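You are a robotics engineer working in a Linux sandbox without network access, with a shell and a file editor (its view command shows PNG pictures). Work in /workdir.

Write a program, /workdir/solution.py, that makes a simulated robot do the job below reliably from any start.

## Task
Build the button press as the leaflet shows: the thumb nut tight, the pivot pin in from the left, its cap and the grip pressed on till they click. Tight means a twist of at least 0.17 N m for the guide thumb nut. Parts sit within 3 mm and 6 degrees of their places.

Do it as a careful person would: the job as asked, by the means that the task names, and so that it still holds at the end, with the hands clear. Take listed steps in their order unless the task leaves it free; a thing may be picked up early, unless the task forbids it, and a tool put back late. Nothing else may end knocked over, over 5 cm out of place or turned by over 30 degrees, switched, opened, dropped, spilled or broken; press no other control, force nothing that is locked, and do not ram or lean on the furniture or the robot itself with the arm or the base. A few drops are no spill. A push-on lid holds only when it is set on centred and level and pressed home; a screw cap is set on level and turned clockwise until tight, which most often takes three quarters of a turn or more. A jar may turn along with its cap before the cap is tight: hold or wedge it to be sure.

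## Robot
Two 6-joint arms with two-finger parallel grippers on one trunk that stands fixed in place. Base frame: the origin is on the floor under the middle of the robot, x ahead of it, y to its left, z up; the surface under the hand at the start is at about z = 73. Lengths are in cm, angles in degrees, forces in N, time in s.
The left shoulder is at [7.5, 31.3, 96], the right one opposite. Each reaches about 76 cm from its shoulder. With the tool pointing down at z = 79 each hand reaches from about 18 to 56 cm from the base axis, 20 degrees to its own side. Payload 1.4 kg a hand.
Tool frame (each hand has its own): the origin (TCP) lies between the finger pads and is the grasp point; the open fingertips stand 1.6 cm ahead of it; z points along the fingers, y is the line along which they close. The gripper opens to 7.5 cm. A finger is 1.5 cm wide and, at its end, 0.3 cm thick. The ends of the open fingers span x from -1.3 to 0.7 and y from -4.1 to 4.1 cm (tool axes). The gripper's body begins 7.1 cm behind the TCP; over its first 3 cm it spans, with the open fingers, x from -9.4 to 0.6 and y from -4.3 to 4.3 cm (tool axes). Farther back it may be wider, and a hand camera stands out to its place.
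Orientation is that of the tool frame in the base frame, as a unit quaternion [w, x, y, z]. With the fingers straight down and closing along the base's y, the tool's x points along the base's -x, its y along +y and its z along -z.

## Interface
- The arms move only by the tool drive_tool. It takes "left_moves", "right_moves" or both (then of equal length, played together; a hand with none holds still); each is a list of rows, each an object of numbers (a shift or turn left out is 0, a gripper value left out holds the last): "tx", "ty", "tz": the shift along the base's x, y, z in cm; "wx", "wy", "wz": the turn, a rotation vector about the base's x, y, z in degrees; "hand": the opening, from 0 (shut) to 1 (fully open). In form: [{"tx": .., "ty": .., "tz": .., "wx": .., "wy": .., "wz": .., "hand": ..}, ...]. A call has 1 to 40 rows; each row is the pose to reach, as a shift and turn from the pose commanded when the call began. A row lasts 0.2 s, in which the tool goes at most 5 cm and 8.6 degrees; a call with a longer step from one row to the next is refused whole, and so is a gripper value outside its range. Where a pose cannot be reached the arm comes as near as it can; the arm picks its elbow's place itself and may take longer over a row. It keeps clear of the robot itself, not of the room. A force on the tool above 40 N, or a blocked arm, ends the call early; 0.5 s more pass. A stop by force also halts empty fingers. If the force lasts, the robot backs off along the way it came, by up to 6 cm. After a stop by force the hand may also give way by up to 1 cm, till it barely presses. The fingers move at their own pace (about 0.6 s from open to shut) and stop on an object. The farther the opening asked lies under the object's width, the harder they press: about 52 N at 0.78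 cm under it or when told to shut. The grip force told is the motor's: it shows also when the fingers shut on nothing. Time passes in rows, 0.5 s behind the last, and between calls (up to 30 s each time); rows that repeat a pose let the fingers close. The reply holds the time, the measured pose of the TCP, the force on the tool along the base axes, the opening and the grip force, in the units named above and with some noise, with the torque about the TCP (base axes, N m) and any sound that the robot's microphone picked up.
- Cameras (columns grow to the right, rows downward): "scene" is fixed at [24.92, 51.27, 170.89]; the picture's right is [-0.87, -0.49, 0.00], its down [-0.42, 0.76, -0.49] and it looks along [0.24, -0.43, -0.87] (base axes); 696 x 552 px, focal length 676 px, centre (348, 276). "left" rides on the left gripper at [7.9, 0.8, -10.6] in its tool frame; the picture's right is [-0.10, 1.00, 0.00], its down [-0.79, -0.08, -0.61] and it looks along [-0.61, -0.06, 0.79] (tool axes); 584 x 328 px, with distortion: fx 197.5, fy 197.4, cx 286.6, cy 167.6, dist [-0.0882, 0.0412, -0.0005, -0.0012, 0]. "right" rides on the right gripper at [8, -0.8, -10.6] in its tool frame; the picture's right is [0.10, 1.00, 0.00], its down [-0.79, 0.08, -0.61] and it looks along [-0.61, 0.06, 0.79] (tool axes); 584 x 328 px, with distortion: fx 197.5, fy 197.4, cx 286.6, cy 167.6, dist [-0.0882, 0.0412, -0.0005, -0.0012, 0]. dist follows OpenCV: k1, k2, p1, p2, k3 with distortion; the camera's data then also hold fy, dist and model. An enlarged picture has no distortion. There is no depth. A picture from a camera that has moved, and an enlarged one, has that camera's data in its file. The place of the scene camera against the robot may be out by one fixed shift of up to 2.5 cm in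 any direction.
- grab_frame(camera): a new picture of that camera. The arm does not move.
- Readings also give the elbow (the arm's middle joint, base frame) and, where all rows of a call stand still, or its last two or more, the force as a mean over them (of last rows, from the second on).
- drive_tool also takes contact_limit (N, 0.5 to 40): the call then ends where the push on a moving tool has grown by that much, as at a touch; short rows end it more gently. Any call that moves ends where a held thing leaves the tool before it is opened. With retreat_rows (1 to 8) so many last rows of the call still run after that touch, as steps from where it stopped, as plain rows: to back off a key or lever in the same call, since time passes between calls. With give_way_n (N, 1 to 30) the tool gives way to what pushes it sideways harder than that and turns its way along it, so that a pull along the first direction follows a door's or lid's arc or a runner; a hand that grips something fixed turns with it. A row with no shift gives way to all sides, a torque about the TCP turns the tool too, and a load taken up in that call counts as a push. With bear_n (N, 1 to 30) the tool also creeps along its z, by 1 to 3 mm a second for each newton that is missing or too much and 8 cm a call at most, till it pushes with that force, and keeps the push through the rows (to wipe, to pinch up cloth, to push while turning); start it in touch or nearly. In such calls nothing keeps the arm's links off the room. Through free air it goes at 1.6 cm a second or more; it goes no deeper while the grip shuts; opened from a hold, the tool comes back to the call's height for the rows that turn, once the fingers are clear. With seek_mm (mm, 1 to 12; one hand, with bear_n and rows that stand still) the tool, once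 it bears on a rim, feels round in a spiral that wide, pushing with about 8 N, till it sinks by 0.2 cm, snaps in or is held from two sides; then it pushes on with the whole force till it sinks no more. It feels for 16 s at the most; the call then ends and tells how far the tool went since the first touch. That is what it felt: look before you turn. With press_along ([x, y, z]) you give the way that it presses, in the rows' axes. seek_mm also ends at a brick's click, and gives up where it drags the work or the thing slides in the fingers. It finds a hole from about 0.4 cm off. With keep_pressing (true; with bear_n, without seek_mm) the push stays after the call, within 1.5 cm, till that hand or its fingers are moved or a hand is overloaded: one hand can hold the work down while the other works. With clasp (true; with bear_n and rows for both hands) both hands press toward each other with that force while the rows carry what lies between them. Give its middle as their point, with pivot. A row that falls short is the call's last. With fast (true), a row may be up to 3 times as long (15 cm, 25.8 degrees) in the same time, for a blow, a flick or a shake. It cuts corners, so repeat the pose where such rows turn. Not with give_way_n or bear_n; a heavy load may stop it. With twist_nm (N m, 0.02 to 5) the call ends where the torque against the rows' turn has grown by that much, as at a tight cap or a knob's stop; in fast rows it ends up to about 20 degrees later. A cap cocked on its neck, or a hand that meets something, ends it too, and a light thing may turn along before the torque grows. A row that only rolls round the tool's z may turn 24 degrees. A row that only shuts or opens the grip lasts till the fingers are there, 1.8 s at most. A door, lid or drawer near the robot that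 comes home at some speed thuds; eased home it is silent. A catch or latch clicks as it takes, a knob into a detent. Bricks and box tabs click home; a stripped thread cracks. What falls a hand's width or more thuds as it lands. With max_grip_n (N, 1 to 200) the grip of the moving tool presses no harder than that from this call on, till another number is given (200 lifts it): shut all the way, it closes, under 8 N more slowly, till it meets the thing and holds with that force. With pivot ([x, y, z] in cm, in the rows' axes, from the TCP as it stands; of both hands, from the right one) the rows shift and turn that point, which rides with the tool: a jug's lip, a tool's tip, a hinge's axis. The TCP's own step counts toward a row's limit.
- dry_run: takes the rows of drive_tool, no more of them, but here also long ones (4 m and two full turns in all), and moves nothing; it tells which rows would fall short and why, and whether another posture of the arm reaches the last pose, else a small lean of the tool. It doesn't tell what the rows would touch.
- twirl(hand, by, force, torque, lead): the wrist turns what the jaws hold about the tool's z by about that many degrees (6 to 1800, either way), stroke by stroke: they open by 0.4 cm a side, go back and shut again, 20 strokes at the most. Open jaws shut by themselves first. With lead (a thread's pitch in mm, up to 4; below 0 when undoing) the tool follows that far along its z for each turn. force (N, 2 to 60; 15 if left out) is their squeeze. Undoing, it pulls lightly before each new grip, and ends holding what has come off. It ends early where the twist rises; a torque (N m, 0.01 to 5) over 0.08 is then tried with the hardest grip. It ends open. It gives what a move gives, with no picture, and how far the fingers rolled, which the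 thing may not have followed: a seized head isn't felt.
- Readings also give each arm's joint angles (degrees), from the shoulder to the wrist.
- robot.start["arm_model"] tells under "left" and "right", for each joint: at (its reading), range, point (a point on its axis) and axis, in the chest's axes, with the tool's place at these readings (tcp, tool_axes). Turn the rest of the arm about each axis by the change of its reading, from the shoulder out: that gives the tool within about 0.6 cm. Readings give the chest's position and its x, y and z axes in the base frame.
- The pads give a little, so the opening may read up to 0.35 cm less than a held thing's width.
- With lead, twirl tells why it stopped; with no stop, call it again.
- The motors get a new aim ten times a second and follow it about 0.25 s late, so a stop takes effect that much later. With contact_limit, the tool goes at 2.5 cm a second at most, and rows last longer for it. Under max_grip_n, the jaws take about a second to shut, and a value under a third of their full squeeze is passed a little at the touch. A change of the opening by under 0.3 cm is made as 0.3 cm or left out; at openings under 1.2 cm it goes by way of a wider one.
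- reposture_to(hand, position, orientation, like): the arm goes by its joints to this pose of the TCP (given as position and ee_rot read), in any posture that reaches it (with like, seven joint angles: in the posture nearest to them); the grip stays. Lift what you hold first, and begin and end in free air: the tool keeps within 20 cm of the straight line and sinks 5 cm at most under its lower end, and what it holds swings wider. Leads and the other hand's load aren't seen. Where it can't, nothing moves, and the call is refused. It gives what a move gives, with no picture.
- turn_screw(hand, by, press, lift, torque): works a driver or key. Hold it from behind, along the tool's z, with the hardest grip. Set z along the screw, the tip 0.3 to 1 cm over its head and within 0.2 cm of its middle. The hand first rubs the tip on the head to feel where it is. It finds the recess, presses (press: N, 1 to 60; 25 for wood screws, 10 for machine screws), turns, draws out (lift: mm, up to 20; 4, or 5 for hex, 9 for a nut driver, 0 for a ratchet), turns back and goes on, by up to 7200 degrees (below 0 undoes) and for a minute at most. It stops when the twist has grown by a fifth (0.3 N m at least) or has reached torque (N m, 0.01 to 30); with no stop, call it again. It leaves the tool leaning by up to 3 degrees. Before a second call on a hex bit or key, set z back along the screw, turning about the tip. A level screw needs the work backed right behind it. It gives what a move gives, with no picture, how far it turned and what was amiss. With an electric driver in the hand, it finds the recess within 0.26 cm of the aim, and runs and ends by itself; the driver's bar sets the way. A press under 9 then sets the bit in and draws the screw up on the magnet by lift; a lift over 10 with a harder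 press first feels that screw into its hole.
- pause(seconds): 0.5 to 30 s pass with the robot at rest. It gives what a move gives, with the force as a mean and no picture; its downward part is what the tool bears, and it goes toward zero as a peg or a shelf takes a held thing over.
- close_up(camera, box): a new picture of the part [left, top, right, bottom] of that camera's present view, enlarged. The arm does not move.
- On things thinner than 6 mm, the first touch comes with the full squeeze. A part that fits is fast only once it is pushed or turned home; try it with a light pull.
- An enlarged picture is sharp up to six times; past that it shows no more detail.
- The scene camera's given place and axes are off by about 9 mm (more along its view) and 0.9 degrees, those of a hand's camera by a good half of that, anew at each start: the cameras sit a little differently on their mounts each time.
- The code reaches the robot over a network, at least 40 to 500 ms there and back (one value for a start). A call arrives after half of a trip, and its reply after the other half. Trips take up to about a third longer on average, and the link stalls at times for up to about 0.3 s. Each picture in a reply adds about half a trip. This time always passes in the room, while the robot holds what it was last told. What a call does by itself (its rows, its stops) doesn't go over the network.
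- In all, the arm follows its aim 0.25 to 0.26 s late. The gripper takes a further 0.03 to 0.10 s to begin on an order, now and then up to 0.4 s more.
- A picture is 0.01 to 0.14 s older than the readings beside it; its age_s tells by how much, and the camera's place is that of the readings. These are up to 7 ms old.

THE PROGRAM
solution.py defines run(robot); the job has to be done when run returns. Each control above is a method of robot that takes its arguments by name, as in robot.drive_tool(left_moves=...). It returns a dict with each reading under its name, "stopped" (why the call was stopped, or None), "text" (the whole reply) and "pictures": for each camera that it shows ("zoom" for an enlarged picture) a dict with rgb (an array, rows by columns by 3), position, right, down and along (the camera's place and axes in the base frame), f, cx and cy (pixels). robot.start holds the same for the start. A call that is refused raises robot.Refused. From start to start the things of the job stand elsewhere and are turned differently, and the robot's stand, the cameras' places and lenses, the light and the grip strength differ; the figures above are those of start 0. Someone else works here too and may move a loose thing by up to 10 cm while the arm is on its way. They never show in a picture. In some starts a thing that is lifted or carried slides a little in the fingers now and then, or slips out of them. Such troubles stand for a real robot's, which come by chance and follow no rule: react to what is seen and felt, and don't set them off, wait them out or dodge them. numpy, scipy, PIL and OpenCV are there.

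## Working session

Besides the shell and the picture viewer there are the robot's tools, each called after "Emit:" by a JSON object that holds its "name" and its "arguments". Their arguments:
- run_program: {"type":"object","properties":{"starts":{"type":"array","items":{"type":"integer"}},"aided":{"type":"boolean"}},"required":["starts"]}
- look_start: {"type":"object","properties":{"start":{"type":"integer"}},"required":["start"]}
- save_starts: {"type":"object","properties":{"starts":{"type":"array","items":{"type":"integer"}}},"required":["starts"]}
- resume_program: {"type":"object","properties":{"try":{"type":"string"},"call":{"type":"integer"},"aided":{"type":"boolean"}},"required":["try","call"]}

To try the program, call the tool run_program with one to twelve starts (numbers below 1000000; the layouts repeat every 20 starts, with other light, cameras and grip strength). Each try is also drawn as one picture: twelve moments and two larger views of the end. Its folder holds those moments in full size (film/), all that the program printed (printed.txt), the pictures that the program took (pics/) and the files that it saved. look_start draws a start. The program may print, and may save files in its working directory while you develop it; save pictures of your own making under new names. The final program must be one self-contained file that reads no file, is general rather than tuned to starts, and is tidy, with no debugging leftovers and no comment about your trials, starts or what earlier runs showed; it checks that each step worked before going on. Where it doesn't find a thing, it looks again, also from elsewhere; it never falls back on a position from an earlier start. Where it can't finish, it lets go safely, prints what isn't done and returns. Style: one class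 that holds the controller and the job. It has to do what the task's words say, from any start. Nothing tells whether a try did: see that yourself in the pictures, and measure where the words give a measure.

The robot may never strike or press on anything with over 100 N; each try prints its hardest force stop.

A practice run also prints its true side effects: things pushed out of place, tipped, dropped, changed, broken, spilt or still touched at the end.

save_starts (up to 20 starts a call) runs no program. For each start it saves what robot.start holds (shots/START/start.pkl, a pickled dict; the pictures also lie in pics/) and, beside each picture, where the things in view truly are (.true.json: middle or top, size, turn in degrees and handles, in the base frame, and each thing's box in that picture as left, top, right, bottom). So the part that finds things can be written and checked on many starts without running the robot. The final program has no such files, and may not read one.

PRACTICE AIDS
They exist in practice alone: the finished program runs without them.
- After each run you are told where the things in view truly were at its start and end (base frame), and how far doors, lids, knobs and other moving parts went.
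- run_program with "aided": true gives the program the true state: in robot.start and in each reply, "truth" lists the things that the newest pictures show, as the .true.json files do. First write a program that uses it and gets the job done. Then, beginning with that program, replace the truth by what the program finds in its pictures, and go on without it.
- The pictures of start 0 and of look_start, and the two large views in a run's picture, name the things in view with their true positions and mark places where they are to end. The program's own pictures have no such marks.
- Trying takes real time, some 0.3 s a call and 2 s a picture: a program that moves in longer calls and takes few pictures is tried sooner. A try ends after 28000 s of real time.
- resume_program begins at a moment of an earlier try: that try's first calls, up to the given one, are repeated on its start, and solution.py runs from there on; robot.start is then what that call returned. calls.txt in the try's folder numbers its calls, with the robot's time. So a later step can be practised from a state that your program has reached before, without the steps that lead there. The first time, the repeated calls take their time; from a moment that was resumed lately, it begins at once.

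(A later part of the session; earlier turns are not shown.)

View /tmp/a.png

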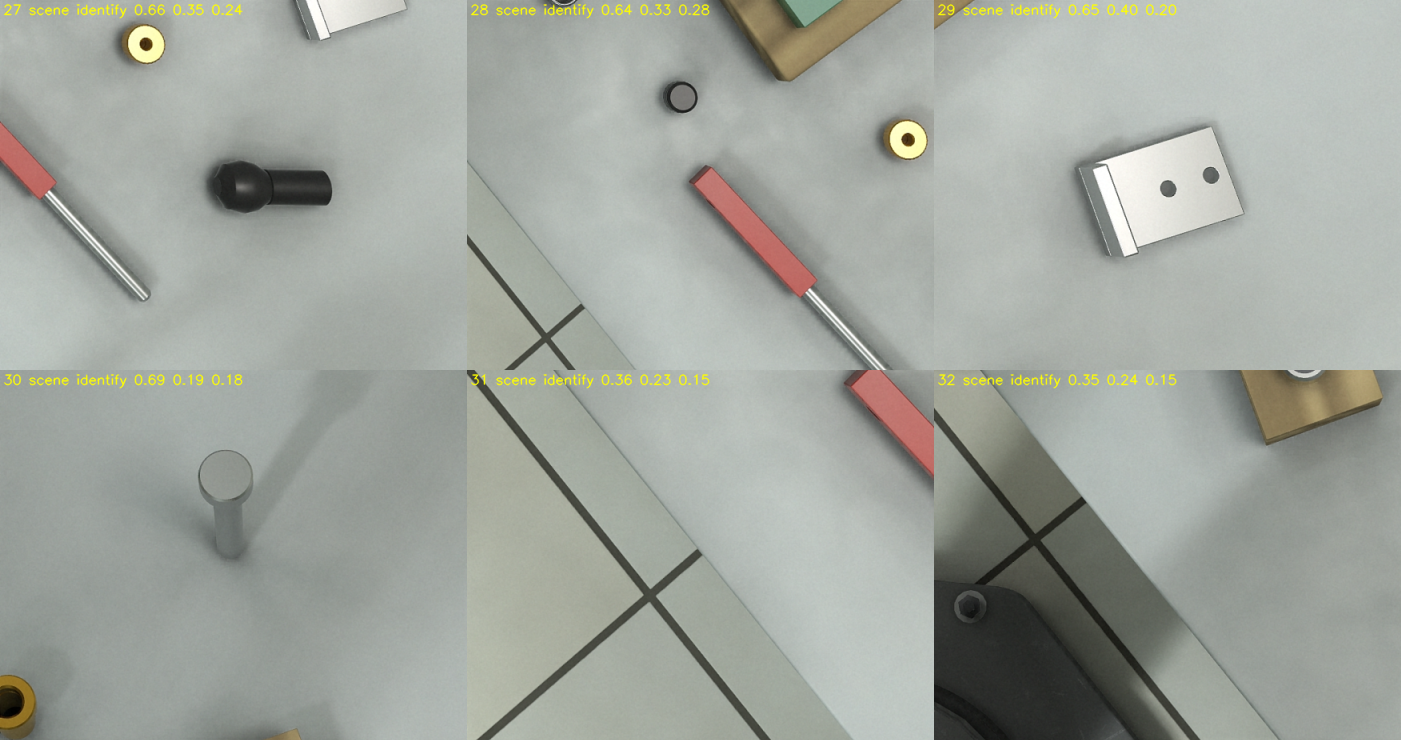

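```bash
cd /workdir; wc -l src/*; ls runs | tail -15; cat src/c_things.py
```

```text
   252 src/a_space.py
   307 src/b_vision.py
   262 src/c_things.py
   628 src/d_core.py
   268 src/e_find.py
   483 src/f_parts.py
   148 src/g_haul.py
   312 src/h_job.py
  2660 total
043_start1
043_start3
043_start4
044_start1
044_start4
045_start61
045_start64
045_start66
045_start67
045_start69
045_start71
045_start73
045_start74
045_start77
045_start79
# ---------------------------------------------------------------- the press and its parts
# Frame axes: origin on the table under the ram, x to the right and y to the back of the press.

TABLE, TABLE_FRONT = 73., 30.
WORK_AREA = np.array([(x, y, TABLE) for x in range(32, 75, 2) for y in range(-60, 43, 2)])
WOOD = (-9, 12.5), (-6, 14.5), (.38, 3.5)
PLATE = (-4.5, 10), (-3.5, 13), (3.5, 5.7)
ARM = (-1.95, 1.95), (-2.1, 7.37), (14.5, 17.5)
CHEEK = (.89, 1.95), (3.62, 7.37), (17.5, 24.2)
STOP = (-.89, .89), (4.35, 7.37), (17.5, 21.73)
COLUMN = (-1.95, 1.95), (7.25, 12.5), (5.7, 17.5)
PIVOT = np.array([0, 5.5, 22.87])
STUD = np.array([6.64, 0, 7.85])
DOWEL = np.array([8.83, 0, 6.68])
FRAME_MIDDLE = np.array([1.75, 4.25, 0])


def frame_shape():
    (_, side), (nose, _), (under, top) = ARM
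    (slot, _), (front, back), (_, crown) = CHEEK
    deck, (near, far) = PLATE[2][1], COLUMN[1]
    shapes = [brick(*PLATE), block(*np.array(WOOD) + [.06, -.06]), block(*ARM), block(*STOP),
              wire([(-side, front, top), (-side, nose, top), (side, nose, top), (side, front, top)]),
              wire([(-side, near - .5, under), (-side, nose, under), (side, nose, under), (side, near - .5, under)]),
              wire(loop(*STOP[:2], STOP[2][1])), ring(1.04, (0, 0, top)), ring(.64, (0, 0, deck)),
              hull([(x, y, z) for x in (.1 - side, side - .1) for y, z in
                    [(near + .1, deck), (far - .1, deck), (far - .5, 13.5), (9.8, top - .7), (near + .1, top)]])]
    shapes += [lathe([(r, deck), (r, at[2])], (at[0], 0, 0)) for r, at in ((.27, STUD), (.3, DOWEL))]
    for s in (-1, 1):
        x = sorted((s * slot, s * side))
        shapes += [block(x, *CHEEK[1:]), wire(loop(x, CHEEK[1], crown)),
                   wire([(s * side, nose, under), (s * side, nose, top)]),
                   wire([(x[0], front, crown), (x[0], front, top), (x[1], front, top), (x[1], front, crown)]),
                   wire([(s * side, back, top), (s * side, back, crown)]),
                   wire([(s * slot, back, STOP[2][1]), (s * slot, back, crown)]),
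                   ring(.44, PIVOT + s * side * X, X), ring(.44, PIVOT + s * slot * X, X),
                   rod((s * (side - .5), near + .5, deck + .5), (s * (side - .5), near + .5, 12), .5)]
    x, y, z = np.array(WOOD) + [.3, -.3]
    for level in z:
        corners = loop(x, y, level)
        shapes += [rod(a, b, .3) for a, b in zip(corners, corners[1:])]
    return join(*shapes)


FRAME_SHAPE = frame_shape()
FRAME_BOXES = [box_of(*WOOD), box_of(*PLATE), box_of(*ARM), box_of(*COLUMN), box_of(ARM[0], *CHEEK[1:]),
               post(.3, (5.7, STUD[2]), STUD[0]), post(.3, (5.7, DOWEL[2]), DOWEL[0])]

# A part's origin is its leading end: it goes to its seat along its own -z, the last depth cm inside something.
# width is what the fingers close on, and the fingertips stay above hold (in the part's z).
Part = namedtuple('Part', 'shape boxes height width hold seat depth spins')


def turned_part(profile, rings, posts, width, hold, seat, depth, smooth=False):
    shape = join(lathe(profile, smooth=smooth), *[ring(r, (0, 0, z)) for r, z in rings])
    return Part(shape, [post(r, z) for r, *z in posts], profile[-1][1], width, (0, 0, hold), seat, depth, None)


PARTS = {
    'die': turned_part([(.6, 0), (.6, 1.1), (1.2, 1.1), (1.2, 2.47), (1.05, 2.7)], [(.85, 2.71)],
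                       [(.6, 0, 1.1), (1.2, 1.1, 2.7)], 2.4, 1.35, shift(0, 0, 4.6), 1.1),
    'guide': Part(join(brick((-3.8, 3.1), (-2.2, 2.2), (0, .54), .15), brick((-3.8, -3.09), (-2.2, 2.2), (.54, 2.16), .15),
                       ring(.38, (0, 0, .54)), ring(.38, (2.2, 0, .54))),
                  [box_of((-3.8, 3.1), (-2.2, 2.2), (0, .54)), box_of((-3.8, -3.09), (-2.2, 2.2), (0, 2.16))],
                  2.16, 4.4, (-3.35, 0, .3), shift(STUD[0], 0, 5.7), 2.15, (0, 180)),
    'nut': turned_part([(.64, 0), (.64, .75), (1.265, .75), (1.265, 1.8), (1.17, 1.9)], [(.43, 1.91), (.33, -.01)],
                       [(.64, 0, .75), (1.265, .75, 1.9)], 2.53, .65, shift(STUD[0], 0, 6.24), 1.61),
    'bush': turned_part([(.9, 0), (.99, .1), (.99, 2.88), (1.4, 2.88), (1.4, 3.51), (1.325, 3.6)], [(.85, 3.61), (.75, -.01)],
                        [(1, 0, 2.88), (1.4, 2.88, 3.6)], 2.8, 2.2, shift(0, 0, 14.62), 2.88),
    'spring': Part(coil(.97, .26, [0, .55, 6.45, 7], [.11, .13, 2.27, 2.29]), [post(1.1, (0, 2.4))],
                   2.4, 2.2, (0, 0, .6), shift(0, 0, 18.22), 0., None),
    'ram': turned_part([(.54, 0), (.695, .2), (.695, 9), (1.3, 9), (1.3, 9.88), (1.2, 10)], [],
                       [(.7, 0, 9), (1.3, 9, 10)], 2.6, 8.5, shift(0, 0, 11.62), 9.),
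    'lever': Part(join(brick((-.8, .8), (-7.76, 1.8), (0, 2), .2), ring(.46, (.8, 0, 1), X), ring(.46, (-.8, 0, 1), X),
                       lathe([(.49, 7.76), (.49, 16.83), (.36, 17)], (0, 0, 1), -Y)),
                  [box_of((-.8, .8), (-7.76, 1.8), (0, 2)), box_of((-.5, .5), (-17, -7.76), (.5, 1.5))],
                  2., 1.6, (0, -5.2, .45), shift(0, PIVOT[1], 21.8), 2.4, (90, -90)),
    'pin': turned_part([(.32, 0), (.4, .1), (.4, 5), (1.01, 5), (1.01, 6.29), (.9, 6.4)], [],
                       [(.4, 0, 5), (1.01, 5, 6.4)], 2.02, 5.15, along(-X, PIVOT + 3.05 * X), 5.),
    'cap': turned_part([(1.01, 0), (1.01, 1), (1, 1.45), (.8, 1.7)], [(.85, 1.71), (.42, -.01)], [(1.01, 0, 1.7)],
                       2.02, .3, along(X, PIVOT + 1.95 * X), 1.1, True),
    'grip': turned_part([(1.09, 0), (1.09, 4.03), (1.5, 4.86), (1.65, 5.54), (1.39, 6.61), (.58, 7.2)], [(.52, -.01)],
                        [(1.09, 0, 4.2), (1.6, 4.2, 7.2)], 2.18, 1.9, along(-Y, PIVOT - 13 * Y), 4., True)}

KNOB = PARTS['grip']._replace(width=3.3, hold=(0, 0, 4.4))  # the grip, held by its ball
PINCH = np.array([0, 0, .8])
MOST_LEAD = 9.6  # degrees; with a joint's aim farther ahead, the arm counts as blocked
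FINGERTIP = np.array([0, 0, 1.6])
FIRM_TWIST = .3  # N m

# A stance is the x and y of the frame's middle and its heading; at home both hands reach every seat.
HOME, HOME_SPREAD = np.array([47., -9, -85]), np.array([3.5, 6, 8])
STANCE_CM = np.array([1, 1, .2])
BASE_RIM = wire(loop(*WOOD[:2], 2), 2.5)['edges'][:, :3]
FEET = np.array(loop((-7.5, 11), (-4.5, 13), 0)[:4])
FRAME_WEIGHT, FRICTION, PAYLOAD = 25., .9, 14.
FOOT_LOADS = np.array([(FRAME_WEIGHT, *loads) for loads in product((0, 1.5, 3, 5.5, 8), repeat=4)
                       if 0 <= FRAME_WEIGHT - sum(loads) <= PAYLOAD])
GRASP_BEARS = np.array([1.6, .45, 1.6])  # N m about the tool's axes
HAUL_GRASPS = np.array([pose(tool_axes(spin, tilt), at) for tilt in range(-20, 81, 10)
                        for at, spins in (((0, 5.5, 21), (0, 90, 180, -90)), ((0, .2, 15.8), (90, -90))) for spin in spins])
BASE_HOLDS = np.array([pose(tool_axes(spin, tilt, roll), (x, y, WOOD[2][1])) @ shift(-FINGERTIP) for spin in range(0, 181, 30)
                       for x, y in ((-7, -4.5), (-2, -4.8), (6, -4.8), (11, -4.8)) for tilt in (0, 15, 30) for roll in (-45, 0, 45)])

TILT = dict(die=-30, guide=-25, nut=0, pin=20, cap=20)  # liked between the tool's z and the part's -z
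LIFT = dict(die=2., pin=3.3)  # out of the die block
RELEASE = dict(bush=.9, nut=1.6)  # height over the seat at which the fingers open
SQUEEZE = dict(spring=10)
ENTRY = dict(die=(.2, 10), guide=(.1, -6), nut=(.1, -8), bush=(.3, 10), pin=(.12, 10),
             cap=(.12, -10))  # cm short of the middle and degrees of lean with which a part first touches
ENTERED = dict(nut=.3, cap=.3)
DRIFT = {**dict.fromkeys(PARTS, (.12, .12, .5, 1.5, 1.5, .01)), 'guide': (.12, .12, .5, 1.5, 1.5, 2),
         'spring': (.4, .4, .1, .3, .3, .01), 'lever': (.08, .15, .3, 1.5, 1, 2.5),
         'grip': (.3, .1, .5, 1.5, 2, .01)}  # by how much a part that was left at its seat may be off, in its own axes
SEATED_BELOW, SEATED_WITHIN = dict(nut=.9, grip=1.), dict(spring=.55, lever=.2, grip=1.)  # cm, if not the usual
REST_TURNS = dict(guide=range(0, 360, 45), lever=range(-60, 61, 30), grip=range(-60, 61, 30))
DETOUR = 2.  # cost of setting a part down on the way

BLOCK_SIZE = (-8.5, 8.5), (-3, 3), (0, 3.2)
BLOCK_HOLES = np.array([(x, 0, 4.5) for x in (0, -5.5, 5.5)])
PARTS['block'] = Part(brick(*BLOCK_SIZE), [box_of(*BLOCK_SIZE)], 3.2, 6., (0, 0, 0), None, 0., (0,))
STEPS = 'die', 'guide', 'nut', 'bush', 'spring', 'ram', 'lever', 'pin', 'cap', 'grip'
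LIKELY, SURE = .42, .62  # scores of a match
TALLEST = 10.  # of the loose things
BUSY = .006  # clutter that bare table does not reach
IN_BLOCK = dict(die=2.08, pin=.8)  # height at which they stand in the die block
TINT = dict(block='yellow', bush='yellow', nut='yellow', lever='red', cap='black', grip='black')  # all others are grey


def frame_at(stances, level):
    at = np.concatenate([stances[..., :2], 0 * stances[..., 2:] + level], -1)
    return pose(turn(2, stances[..., 2]), at) @ shift(-FRAME_MIDDLE)


def stance_of(T):
    return np.r_[apply(T, FRAME_MIDDLE)[:2], heading(T[:3, 0])]


def stance_gap(start, end):
    gap = end - start
    return np.concatenate([gap[..., :2], wrap(gap[..., 2:])], -1)


def finger_shape(gap):
    """The fingers and their rail as solids, in tool axes."""
    tip, knee, root = FINGER[[0, 4, -1]]
    return join(*[hull([(x, side * (gap / 2 + y), z) for z, low, thick in ends for x in (low, FINGER_EDGE) for y in (0, thick)])
                  for side in (-1, 1) for ends in ((tip, knee), (knee, root))], block((-9.4, .6), (-4.3, 4.3), (-10, -7)))


def finger_edges(gap):
    """The fingers' outline as their own camera sees it."""
    lines = [([(.65, .308, 1.4), (.65, .761, -1.114), (.65, 2.082, -4.25)], .15), ([(.65, .06, 1.6), (.65, .26, 1.6)], .03),
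             ([(-.548, 0, 1.4), (-1.829, .011, 0), (-4.49, .192, -3)], .15)]
    return join(*[wire((np.array(line) + gap / 2 * Y) * [1, side, 1], step) for side in (-1, 1) for line, step in lines])


def grasp_poses(part, tilts, spins):
    """Tool poses in a part's axes: tilted from its -z toward the heading spin."""
    lean = np.sin(np.radians(tilts))
    R = tool_axes(spins, tilts)
    far_end = min(part.height - part.hold[2] - .25, 1.7)
    rise = np.where(np.abs(tilts) <= 90, .62 * np.abs(lean), far_end + (.62 - far_end) * np.abs(lean))
    tip = np.array(part.hold) + rise[..., None] * Z + .7 * lean[..., None] * turn(2, spins)[..., 0]
    return pose(R, tip - 1.6 * R[..., 2])


TILTS = np.r_[-180:-100:10., -100:100:5., 100:180:10.]


def grasp_table(part):
    """A part's grasps by kind; grasps of one kind differ only by a turn that leaves the part the same."""
    spins = part.spins
    grasps = grasp_poses(part, *np.meshgrid(TILTS, np.arange(-180, 180, 10.) if spins is None else spins, indexing='ij'))
    return grasps if spins is None else grasps.reshape(-1, 1, 4, 4)


GRASPS = {name: grasp_table(part) for name, part in PARTS.items()}
CROSS_GRASPS = np.array([shift(0, 0, 1) @ pose(turn(1, a)) @ shift(0, 0, -.5) @ grasp_poses(PARTS['lever'], np.array(tilt), spin)
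                         for a in (90, -90) for spin in (90, -90) for tilt in (0, 10, 20)])  # on the lever's top and bottom


def corners_of(boxes):
    signs = np.array([(x, y, z) for x in (-1, 1) for y in (-1, 0, 1) for z in (-1, 1)])
    return np.vstack([apply(box.pose, signs * box.half) for box in boxes])


def middle_of(name):
    corners = corners_of(PARTS[name].boxes)
    return (corners.min(0) + corners.max(0)) / 2


def size_of(name):
    return np.ptp(corners_of(PARTS[name].boxes), axis=0).max()


def core_of(name):
    """Points inside a part; of the lever, inside its painted bar."""
    steps = np.array(np.meshgrid(*[np.linspace(-.6, .6, 4)] * 3)).reshape(3, -1).T
    return np.vstack([apply(box.pose, steps * box.half) for box in PARTS[name].boxes[:1 if name == 'lever' else 2]])


def rests_of(name):
    """The poses in which a part rests with its middle over the origin; it is laid out in the first."""
    part, rests = PARTS[name], []
    weight = np.average([box.pose[:3, 3] for box in part.boxes], 0, [box.half.prod() for box in part.boxes])
    for axis in (0,) if part.spins is None else (0, 1):
        R = turn(axis, np.arange(360))
        points = corners_of(part.boxes) if name == 'spring' else contour(part.shape, 999 * np.eye(3)[axis])[:, :3]
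        height = ((weight - points) @ R[:, 2].T).max(0)
        steady = (height == minimum_filter1d(height, 21, mode='wrap')) & (height < 6.5)
        rests += [shift((R[a] @ (weight - middle_of(name))) * [1, 1, 0] + height[a] * Z) @ pose(R[a]) @ shift(-weight)
                  for a in np.flatnonzero(steady) if (a <= 180 or part.spins) and (a or not axis)]
    if name in ('lever', 'spring'):  # these are the same when turned over
        return [rest for rest in rests if rest[[0, 2], 2].min() > -.5]
    return rests[1:] + rests[:1] if name == 'grip' else rests


RESTS = {name: rests_of(name) for name in PARTS}


def on_table(points, margin=0):
    """Which points lie where the work may be."""
    return (np.abs(points[:, :2] - [53, -12]) < np.add([29, 54], margin)).all(1)


def scale_of(view):
    """About how many pixels a cm of the table takes in a view."""
    return view['f'] * max(-view['camera'][2, 2], .5) / (view['camera'][2, 3] - TABLE)


def is_round(name, T):
    """Whether a part at T looks the same from all sides."""
    return PARTS[name].spins is None and abs(T[2, 2]) > .9


def swung(T, middle, degrees):
    """The pose turned about the upright through a point of it."""
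    centre = apply(T, middle)
    return shift(centre) @ pose(turn(2, degrees)) @ shift(-centre) @ T


def levelled(T, seen):
    """The pose T, slid over the table and turned about the upright to where it was seen."""
    R = turn(2, rotvec(seen[:3, :3] @ T[:3, :3].T)[2]) @ T[:3, :3]
    return pose(R, [*seen[:2, 3], T[2, 3]])


def level_trust(T, cm, degrees):
    """Trust in the pose of a thing that rests on something level."""
    R = np.kron(np.eye(2), T[:3, :3])
    return R.T @ trust_of(cm, cm, .12, .3, .3, degrees) @ R


class Trouble(Exception):
    """A step did not work."""


class Lost(Trouble):
    """A thing is not where it was."""
```

```bash
cd /workdir; cat src/e_find.py
```

```text
    # ------------------------------------------------------------ finding things

    def overviews(self, near=None):
        """Whole views of the table: the scene camera's first, then the hands' of what has been seen the least."""
        area = WORK_AREA + Z
        unseen = np.ones(len(area)) if near is None else np.exp(-nearest(area, near) / 12)
        view = self.look('scene')
        for _ in range(8):
            yield view
            solids = self.cover(view['name'], [*self.loose, *([] if view['name'] == 'scene' else ['arms'])])['solids']
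            unseen = unseen * np.where(self.open_to(view, area, solids), .03, 1)
            solids, choices = self.cover('scene', [*self.loose, *self.seated, 'arms'])['solids'], []
            for point in self.random.choice(area, 14, p=unseen / unseen.sum()):
                hand = 'left' if point[1] > self.random.normal() * 12 else 'right'
                for q in self.viewpoints(hand, point, (28, 42), 300, ['arm'])[:6]:
                    guess = dict(self.lens_of(hand), camera=forward(hand, q) @ self.mount(hand))
                    choices.append((unseen @ self.open_to(guess, area, solids), hand, q))
            if choices:
                _, hand, q = max(choices, key=lambda choice: choice[0])
                self.clear_of(hand, q)
                self.travel(hand, q, FULL_GAP)
                view = self.look(hand)

    def lens_of(self, name):
        lens = self.lens[name]
        return dict(name=name, f=lens['f'], centre=np.array([lens['cx'], lens['cy']]), size=np.array(lens['rgb'].shape[1::-1]))

    @staticmethod
    def open_to(view, points, solids):
        """Which points a view shows well."""
        eye = view['camera'][:3, 3]
        good = in_view(view, points, 25) & (np.linalg.norm(points - eye, axis=1) < view['f'] / 4.2)
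        if view['name'] in SIDE:
            good &= project(view, points)[:, 1] < .62 * view['size'][1]
        good[good] = ~hidden(points[good], eye, solids, 1.5)
        return good

    def patches(self, view, tint, height):
        """The middles of the largest patches of a tint that a view shows, taken to be that high over the table."""
        mask = cv2.morphologyEx(np.uint8(tints(view['rgb'], view['white'])[tint]), cv2.MORPH_OPEN, np.ones((5, 5)))
        _, _, stats, middles = cv2.connectedComponentsWithStats(mask)
        points = on_level(view, middles[1 + np.argsort(-stats[1:, 4])], self.level() + height)
        return points[on_table(points)]

    def spot_frame(self, view):
        """The frame's pose as a view shows it and a closer view of it, or None."""
        view = self.covered(view, 'frame', *self.seated)
        for centre in self.patches(view, 'green', 9)[:2]:
            poses = pose(turn(2, np.arange(0, 360, 8)), centre - 9 * Z) @ shift(-1.5, -5.5, 0)
            match = search(FRAME_SHAPE, poses, view, 5, trust_of(1, 1, .1, .5, .5, 6), (0, 4, 8), True, tries=8)
            near = self.covered(self.look(view['name'], apply(match.pose, (1, 4, 10)), 18), 'frame', *self.seated)
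            match = search(FRAME_SHAPE, [match.pose], near, 1, trust_of(1, 1, .3, 1, 1, 4), (0, 4, 8), True, 3)
            if match.score > LIKELY and match.count > 200:
                return match.pose, near

    def find_frame(self):
        for view in self.overviews():
            T, near = self.spot_frame(view) or (None, None)
            if T is None:
                continue
            if self.frame_anchor is None:
                self.frame_anchor = pose(turn(2, heading(T[:3, 0])), [*T[:2, 3], TABLE])
            else:
                self.unsettle_frame(2, 5, T)
            if self.see_frame(near, 2.):
                return
        raise Trouble('the frame is nowhere to be seen')

    def fixtures_in(self, view):
        """The large things beyond the work that a view shows, such as the leaflet's stand, as tall boxes."""
        xs, ys = np.arange(58., 96), np.arange(-84., 84)
        grid = np.stack([*np.meshgrid(xs, ys), np.full((len(ys), len(xs)), self.level())], -1)
        busy = cv2.remap(clutter(view, .5 * scale_of(view)), np.float32(project(view, grid)), None, cv2.INTER_LINEAR) > BUSY
        busy &= ~hidden(grid.reshape(-1, 3), view['camera'][:3, 3], self.cover(view['name'])['solids'], 2.).reshape(busy.shape)
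        busy = cv2.morphologyEx(np.uint8(busy), cv2.MORPH_CLOSE, np.ones((3, 3)))
        _, labels, stats, _ = cv2.connectedComponentsWithStats(cv2.morphologyEx(busy, cv2.MORPH_OPEN, np.ones((4, 4))))
        strips = ((stats[:, 4] > 70)[labels] & (labels > 0)).reshape(-1, 6, len(xs)).any(1)
        fronts = grey_opening(np.where(strips.any(1), xs[strips.argmax(1)], 120), 3)
        return [box_of((x - 1, 130), (y - 1.5, y + 6.5), (TABLE, TABLE + 27)) for x, y in zip(fronts, ys[::6]) if x < 120]

    def see_surroundings(self):
        """Finds the table's front edge and the large things on it."""
        view, edge = self.covered(self.look('scene')), join(wire([(0, -60, 0), (0, 45, 0)], 1.))
        lines = [fit(edge, shift(x, 0, self.level()), view, trust_of(1, .01, .01, .01, .01, 1), (3, 2, 1)) for x in range(18, 33)]
        self.front = max([18] + [line.pose[0, 3] for line in lines if line.score > .4])
        self.fixtures = self.fixtures_in(view)

    def hints(self, view, near):
        """Points at which a view shows something small that is not known yet: the plainest first, or the nearest to some points."""
        view, scale = self.covered(view, *([] if near is None else ['frame'])), scale_of(view)
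        busy = clutter(view, .7 * scale)
        peaks = np.argwhere((busy == cv2.dilate(busy, np.ones((int(2.5 * scale) | 1,) * 2))) & (busy > BUSY))
        points = on_level(view, peaks[:, ::-1], self.level() + 1)
        depth = -distance(points, self.fixtures_in(view))
        rank = -busy[tuple(peaks.T)] if near is None else nearest(points, near) / 100
        order = np.argsort((depth > 0) + rank)
        sharp = np.linalg.norm(points - view['camera'][:3, 3], axis=1) < view['f'] / 3.6
        points = points[order][(on_table(points, 0 if near is None else 6) & (depth < 4) & sharp & (points[:, 0] > self.front))[order]]
        return points[~hidden(points, view['camera'][:3, 3], view['cover']['solids'], .5)]

    def ground(self, view, point):
        """The height of what a thing rests on where a view shows the point."""
        for x, y, (_, top) in (ARM, PLATE, WOOD):
            local = apply(inverse(self.frame()), on_level(view, project(view, point), self.level() + top + 1))
            if x[0] < local[0] < x[1] and y[0] < local[1] < y[1]:
                return self.level() + top
        return self.level()

    def match_at(self, name, view, point, rests):
        """The worth and the pose of the best match of a part that rests in one of these ways where a view shows the point."""
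        part, middle, fits = PARTS[name], middle_of(name), []
        for rest in rests:
            centre = on_level(view, project(view, point), apply(rest, middle)[2])
            yaws = [0] if is_round(name, rest) else np.arange(0, 180 if name == 'block' else 360, 12 - size_of(name) // 3)
            poses = shift(centre * [1, 1, 0]) @ pose(turn(2, yaws)) @ rest
            trust = level_trust(rest, 1, .01 if len(yaws) == 1 else 8)
            match = search(part.shape, poses, view, .5 * size_of(name) + 1, trust, middle, True, 3, 3 if len(yaws) == 1 else 6)
            matches = [match] + [search(part.shape, [swung(match.pose, core_of(name).mean(0), half + a) for a in (0, -4, 4)], view,
                                        1.5, trust, middle, True) for half in (0, 180) if len(yaws) > 1 and match.score > .3]
            for match in matches:
                whole = len(outline(part.shape, match.pose, dict(view, cover=NOTHING), -999)) * (.5 if name in IN_BLOCK else .8)
                fits.append((self.worth(name, match, view) * min(1, match.count / max(whole, 1)), levelled(rest, match.pose)))
        return max(fits, key=lambda found: found[0])

    def worth(self, name, match, view):
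        """A match's score, less if its colour is wrong or it sticks in the frame."""
        tint = tint_share(view, apply(match.pose, core_of(name)), TINT.get(name, 'grey'))
        inside = distance(apply(match.pose, [box.pose[:3, 3] for box in PARTS[name].boxes] + [(0, -15, 1)] * (name == 'lever')),
                          boxes_at(self.frame(), FRAME_BOXES)).min() < 0
        return match.score * min(1, tint / .6, match.count / 40, 1 - .5 * inside)

    def identify(self, camera, points, rests, on_frame=False):
        """Looks closely at points and takes note of the things there; rests tells how each that is sought may rest."""
        eye, found = self.camera(camera)[:3, 3], []
        for point in points:
            sure = {name: T for name, (worth, T) in self.sort_out(found).items() if worth > SURE}
            if len(sure) == len(rests):
                break
            if any(hidden(point[None], eye, moved(T, PARTS[name].shape)['solids'], .6)[0] for name, T in sure.items()):
                continue
            near = self.covered(self.look(camera, point, 12 if {'lever', 'block'} & set(rests) - set(sure) else 8))
            column, row = project(near, point).astype(int)
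            reach = int(3.5 * near['f'] / np.linalg.norm(point - eye))
            shown = tints(near['rgb'][max(row - reach, 0):row + reach, max(column - reach, 0):column + reach], near['white'])
            ground = shift(0, 0, self.ground(near, point) if on_frame else self.level())
            found += [(*self.match_at(name, near, point, ground @ rests[name]), name) for name in rests
                      if shown[TINT.get(name, 'grey')].sum() > .02 * reach ** 2]
        for name, (worth, self.loose[name]) in self.sort_out(found).items():
            if name != 'block' and (on_frame or camera in SIDE or worth < .5):
                self.unsure.append(name)
                self.faint.add(name)

    def sort_out(self, found):
        """Of matches (worth, pose, name), the best likely one of each thing such that no two overlap."""
        chosen, taken = {}, [box for name, T in self.loose.items() if name != 'block' for box in boxes_at(T, PARTS[name].boxes)]
        for worth, T, name in sorted(found, key=lambda entry: -entry[0] * size_of(entry[2]) ** .15):
            refuted = any(other == name and np.linalg.norm(point - T[:3, 3]) < 1.5 for other, point in self.refuted)
            if worth > LIKELY and name not in chosen and not refuted and T[0, 3] > self.front and distance(apply(T, core_of(name)), taken).min() > .1:
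                chosen[name] = worth, T
                taken += boxes_at(T, PARTS[name].boxes)
        return chosen

    def missing(self):
        known = [*self.loose, *self.seated, *(name for name, _ in self.held.values())]
        return [name for name in PARTS if name not in known]

    def whereabouts(self, any_way):
        """Where the missing things were last seen, if they may lie in any way."""
        return [self.last_seen.get(name, WORK_AREA.mean(0)) for name in self.missing()] if any_way else None

    def seek(self, view, near=None):
        """Takes note of the missing things that a view shows: as they are laid out, or lying in any way near some points."""
        camera, eye = view['name'], view['camera'][:3, 3]
        if 'block' in self.missing():
            points = self.patches(view, 'yellow', 2)
            points = points[~hidden(points, eye, self.cover(camera)['solids'], .5)]
            self.identify(camera, points[:5], dict(block=RESTS['block'][:1]))
        standing = {name: [shift(0, 0, rise)] for name, rise in IN_BLOCK.items() if name in self.missing()}
        if standing and 'block' in self.loose:
            holes = apply(self.loose['block'], BLOCK_HOLES)
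            self.identify(camera, holes[in_view(view, holes)], standing)
        rests = {name: RESTS[name][:1 if near is None else None] for name in self.missing()
                 if name != 'block' and (near is not None or name not in IN_BLOCK)}
        if rests:
            self.identify(camera, self.hints(view, near)[:20 + 3 * len(rests)], rests, near is not None)

    def shows(self, view, name):
        """Whether a loose thing's place is open to a view."""
        points = apply(self.loose[name], core_of(name))
        points = points[points[:, 2] >= np.median(points[:, 2])]
        solids = self.cover(view['name'], [name, 'block', *IN_BLOCK])['solids']
        return (in_view(view, points, 10) & ~hidden(points, view['camera'][:3, 3], solids, .8)).mean() > .8

    def glance(self, view):
        """Checks the loose things that a view shows, and forgets those that are gone."""
        for name in [name for name in self.loose if self.shows(view, name)]:
            T = self.loose[name]
            seen = self.see_loose(name, T, self.look(view['name'], apply(T, middle_of(name)), 3 + .6 * size_of(name)), 1.5)
            if seen is not None:
                self.loose[name] = levelled(T, seen)
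            elif name not in self.faint:
                self.forget(name)

    def forget(self, name):
        """Takes note that a thing is not where it was."""
        self.last_seen[name] = apply(self.place_of(name), middle_of(name))
        self.held = {hand: load for hand, load in self.held.items() if load[0] != name}
        self.fast.discard(name)
        self.focus_on(None)
        for places in (self.loose, self.seated):
            places.pop(name, None)

    def refute(self, name):
        """Takes note that what looked like a part is something else."""
        self.refuted.append((name, self.loose.pop(name)[:3, 3]))

    def check_frame(self):
        """Makes sure of the frame's place, and finds it anew if it has been moved."""
        if not self.see_frame(self.look('scene', apply(self.frame(), (1, 4, 10)), 18), 2.):
            self.find_frame()

    def survey(self):
        """Makes sure of the places of the frame and of all loose things."""
        self.park_both()
        self.check_frame()
        self.glance(self.look('scene'))
        for any_way in (False, True)[set(self.missing()) <= set(self.last_seen):]:
            for view in self.overviews(self.whereabouts(any_way)) if self.missing() else ():
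                near = self.whereabouts(any_way)
                self.seek(view, near)
                while self.unsure:
                    self.inspect_loose(self.unsure.pop(), near is not None)
                if not self.missing():
                    break
        self.refuted = []
        if self.missing():
            raise Trouble(f'the {self.missing()[0]} is nowhere to be seen')

    def view_from_near(self, point, marks, without=()):
        """Puts a hand where its camera sees a point, and most marks, obliquely from near; returns the hand."""
        solids, choices = self.cover('scene', [*without, 'arms'])['solids'], []
        for distances, hand in product(((17, 32), (30, 48)), SIDE):
            for q in self.viewpoints(hand, point, distances, 700, ['arm'])[:50] if len(choices) < 20 or distances[0] < 20 else ():
                eye = (forward(hand, q) @ self.mount(hand))[:3, 3]
                cost = 4 * hidden(marks, eye, solids, .4).mean() + abs(angle(eye - point, Z) - 50) / 50 + np.linalg.norm(eye - point) / 20
                choices.append((cost + np.abs(q - self.joints(hand)).max() / 200 + self.random.random() / 5, hand, q))
        if not choices:
            raise Trouble('there is no room to look from near')
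        _, hand, q = min(choices, key=lambda choice: choice[0])
        self.clear_of(hand, q)
        self.travel(hand, q, FULL_GAP)
        return hand

    def inspect_loose(self, name, any_way):
        """Makes sure from near that a part is there, and which way up it lies."""
        T = self.loose[name]
        point = apply(T, middle_of(name))
        try:
            hand = self.view_from_near(point, apply(T, core_of(name))[-32:], [name, 'block'])
        except Trouble:
            return self.refute(name)
        view = self.covered(self.look(hand, point, 3.5 + .6 * size_of(name)), name)
        rests = list(shift(0, 0, self.ground(view, point)) @ RESTS[name]) if any_way else []
        worth, seen = self.match_at(name, view, point, rests + [shift(point * [-1, -1, 0]) @ T] * (not any_way or name in IN_BLOCK))
        if worth < LIKELY:
            return self.refute(name)
        self.loose[name] = seen
```

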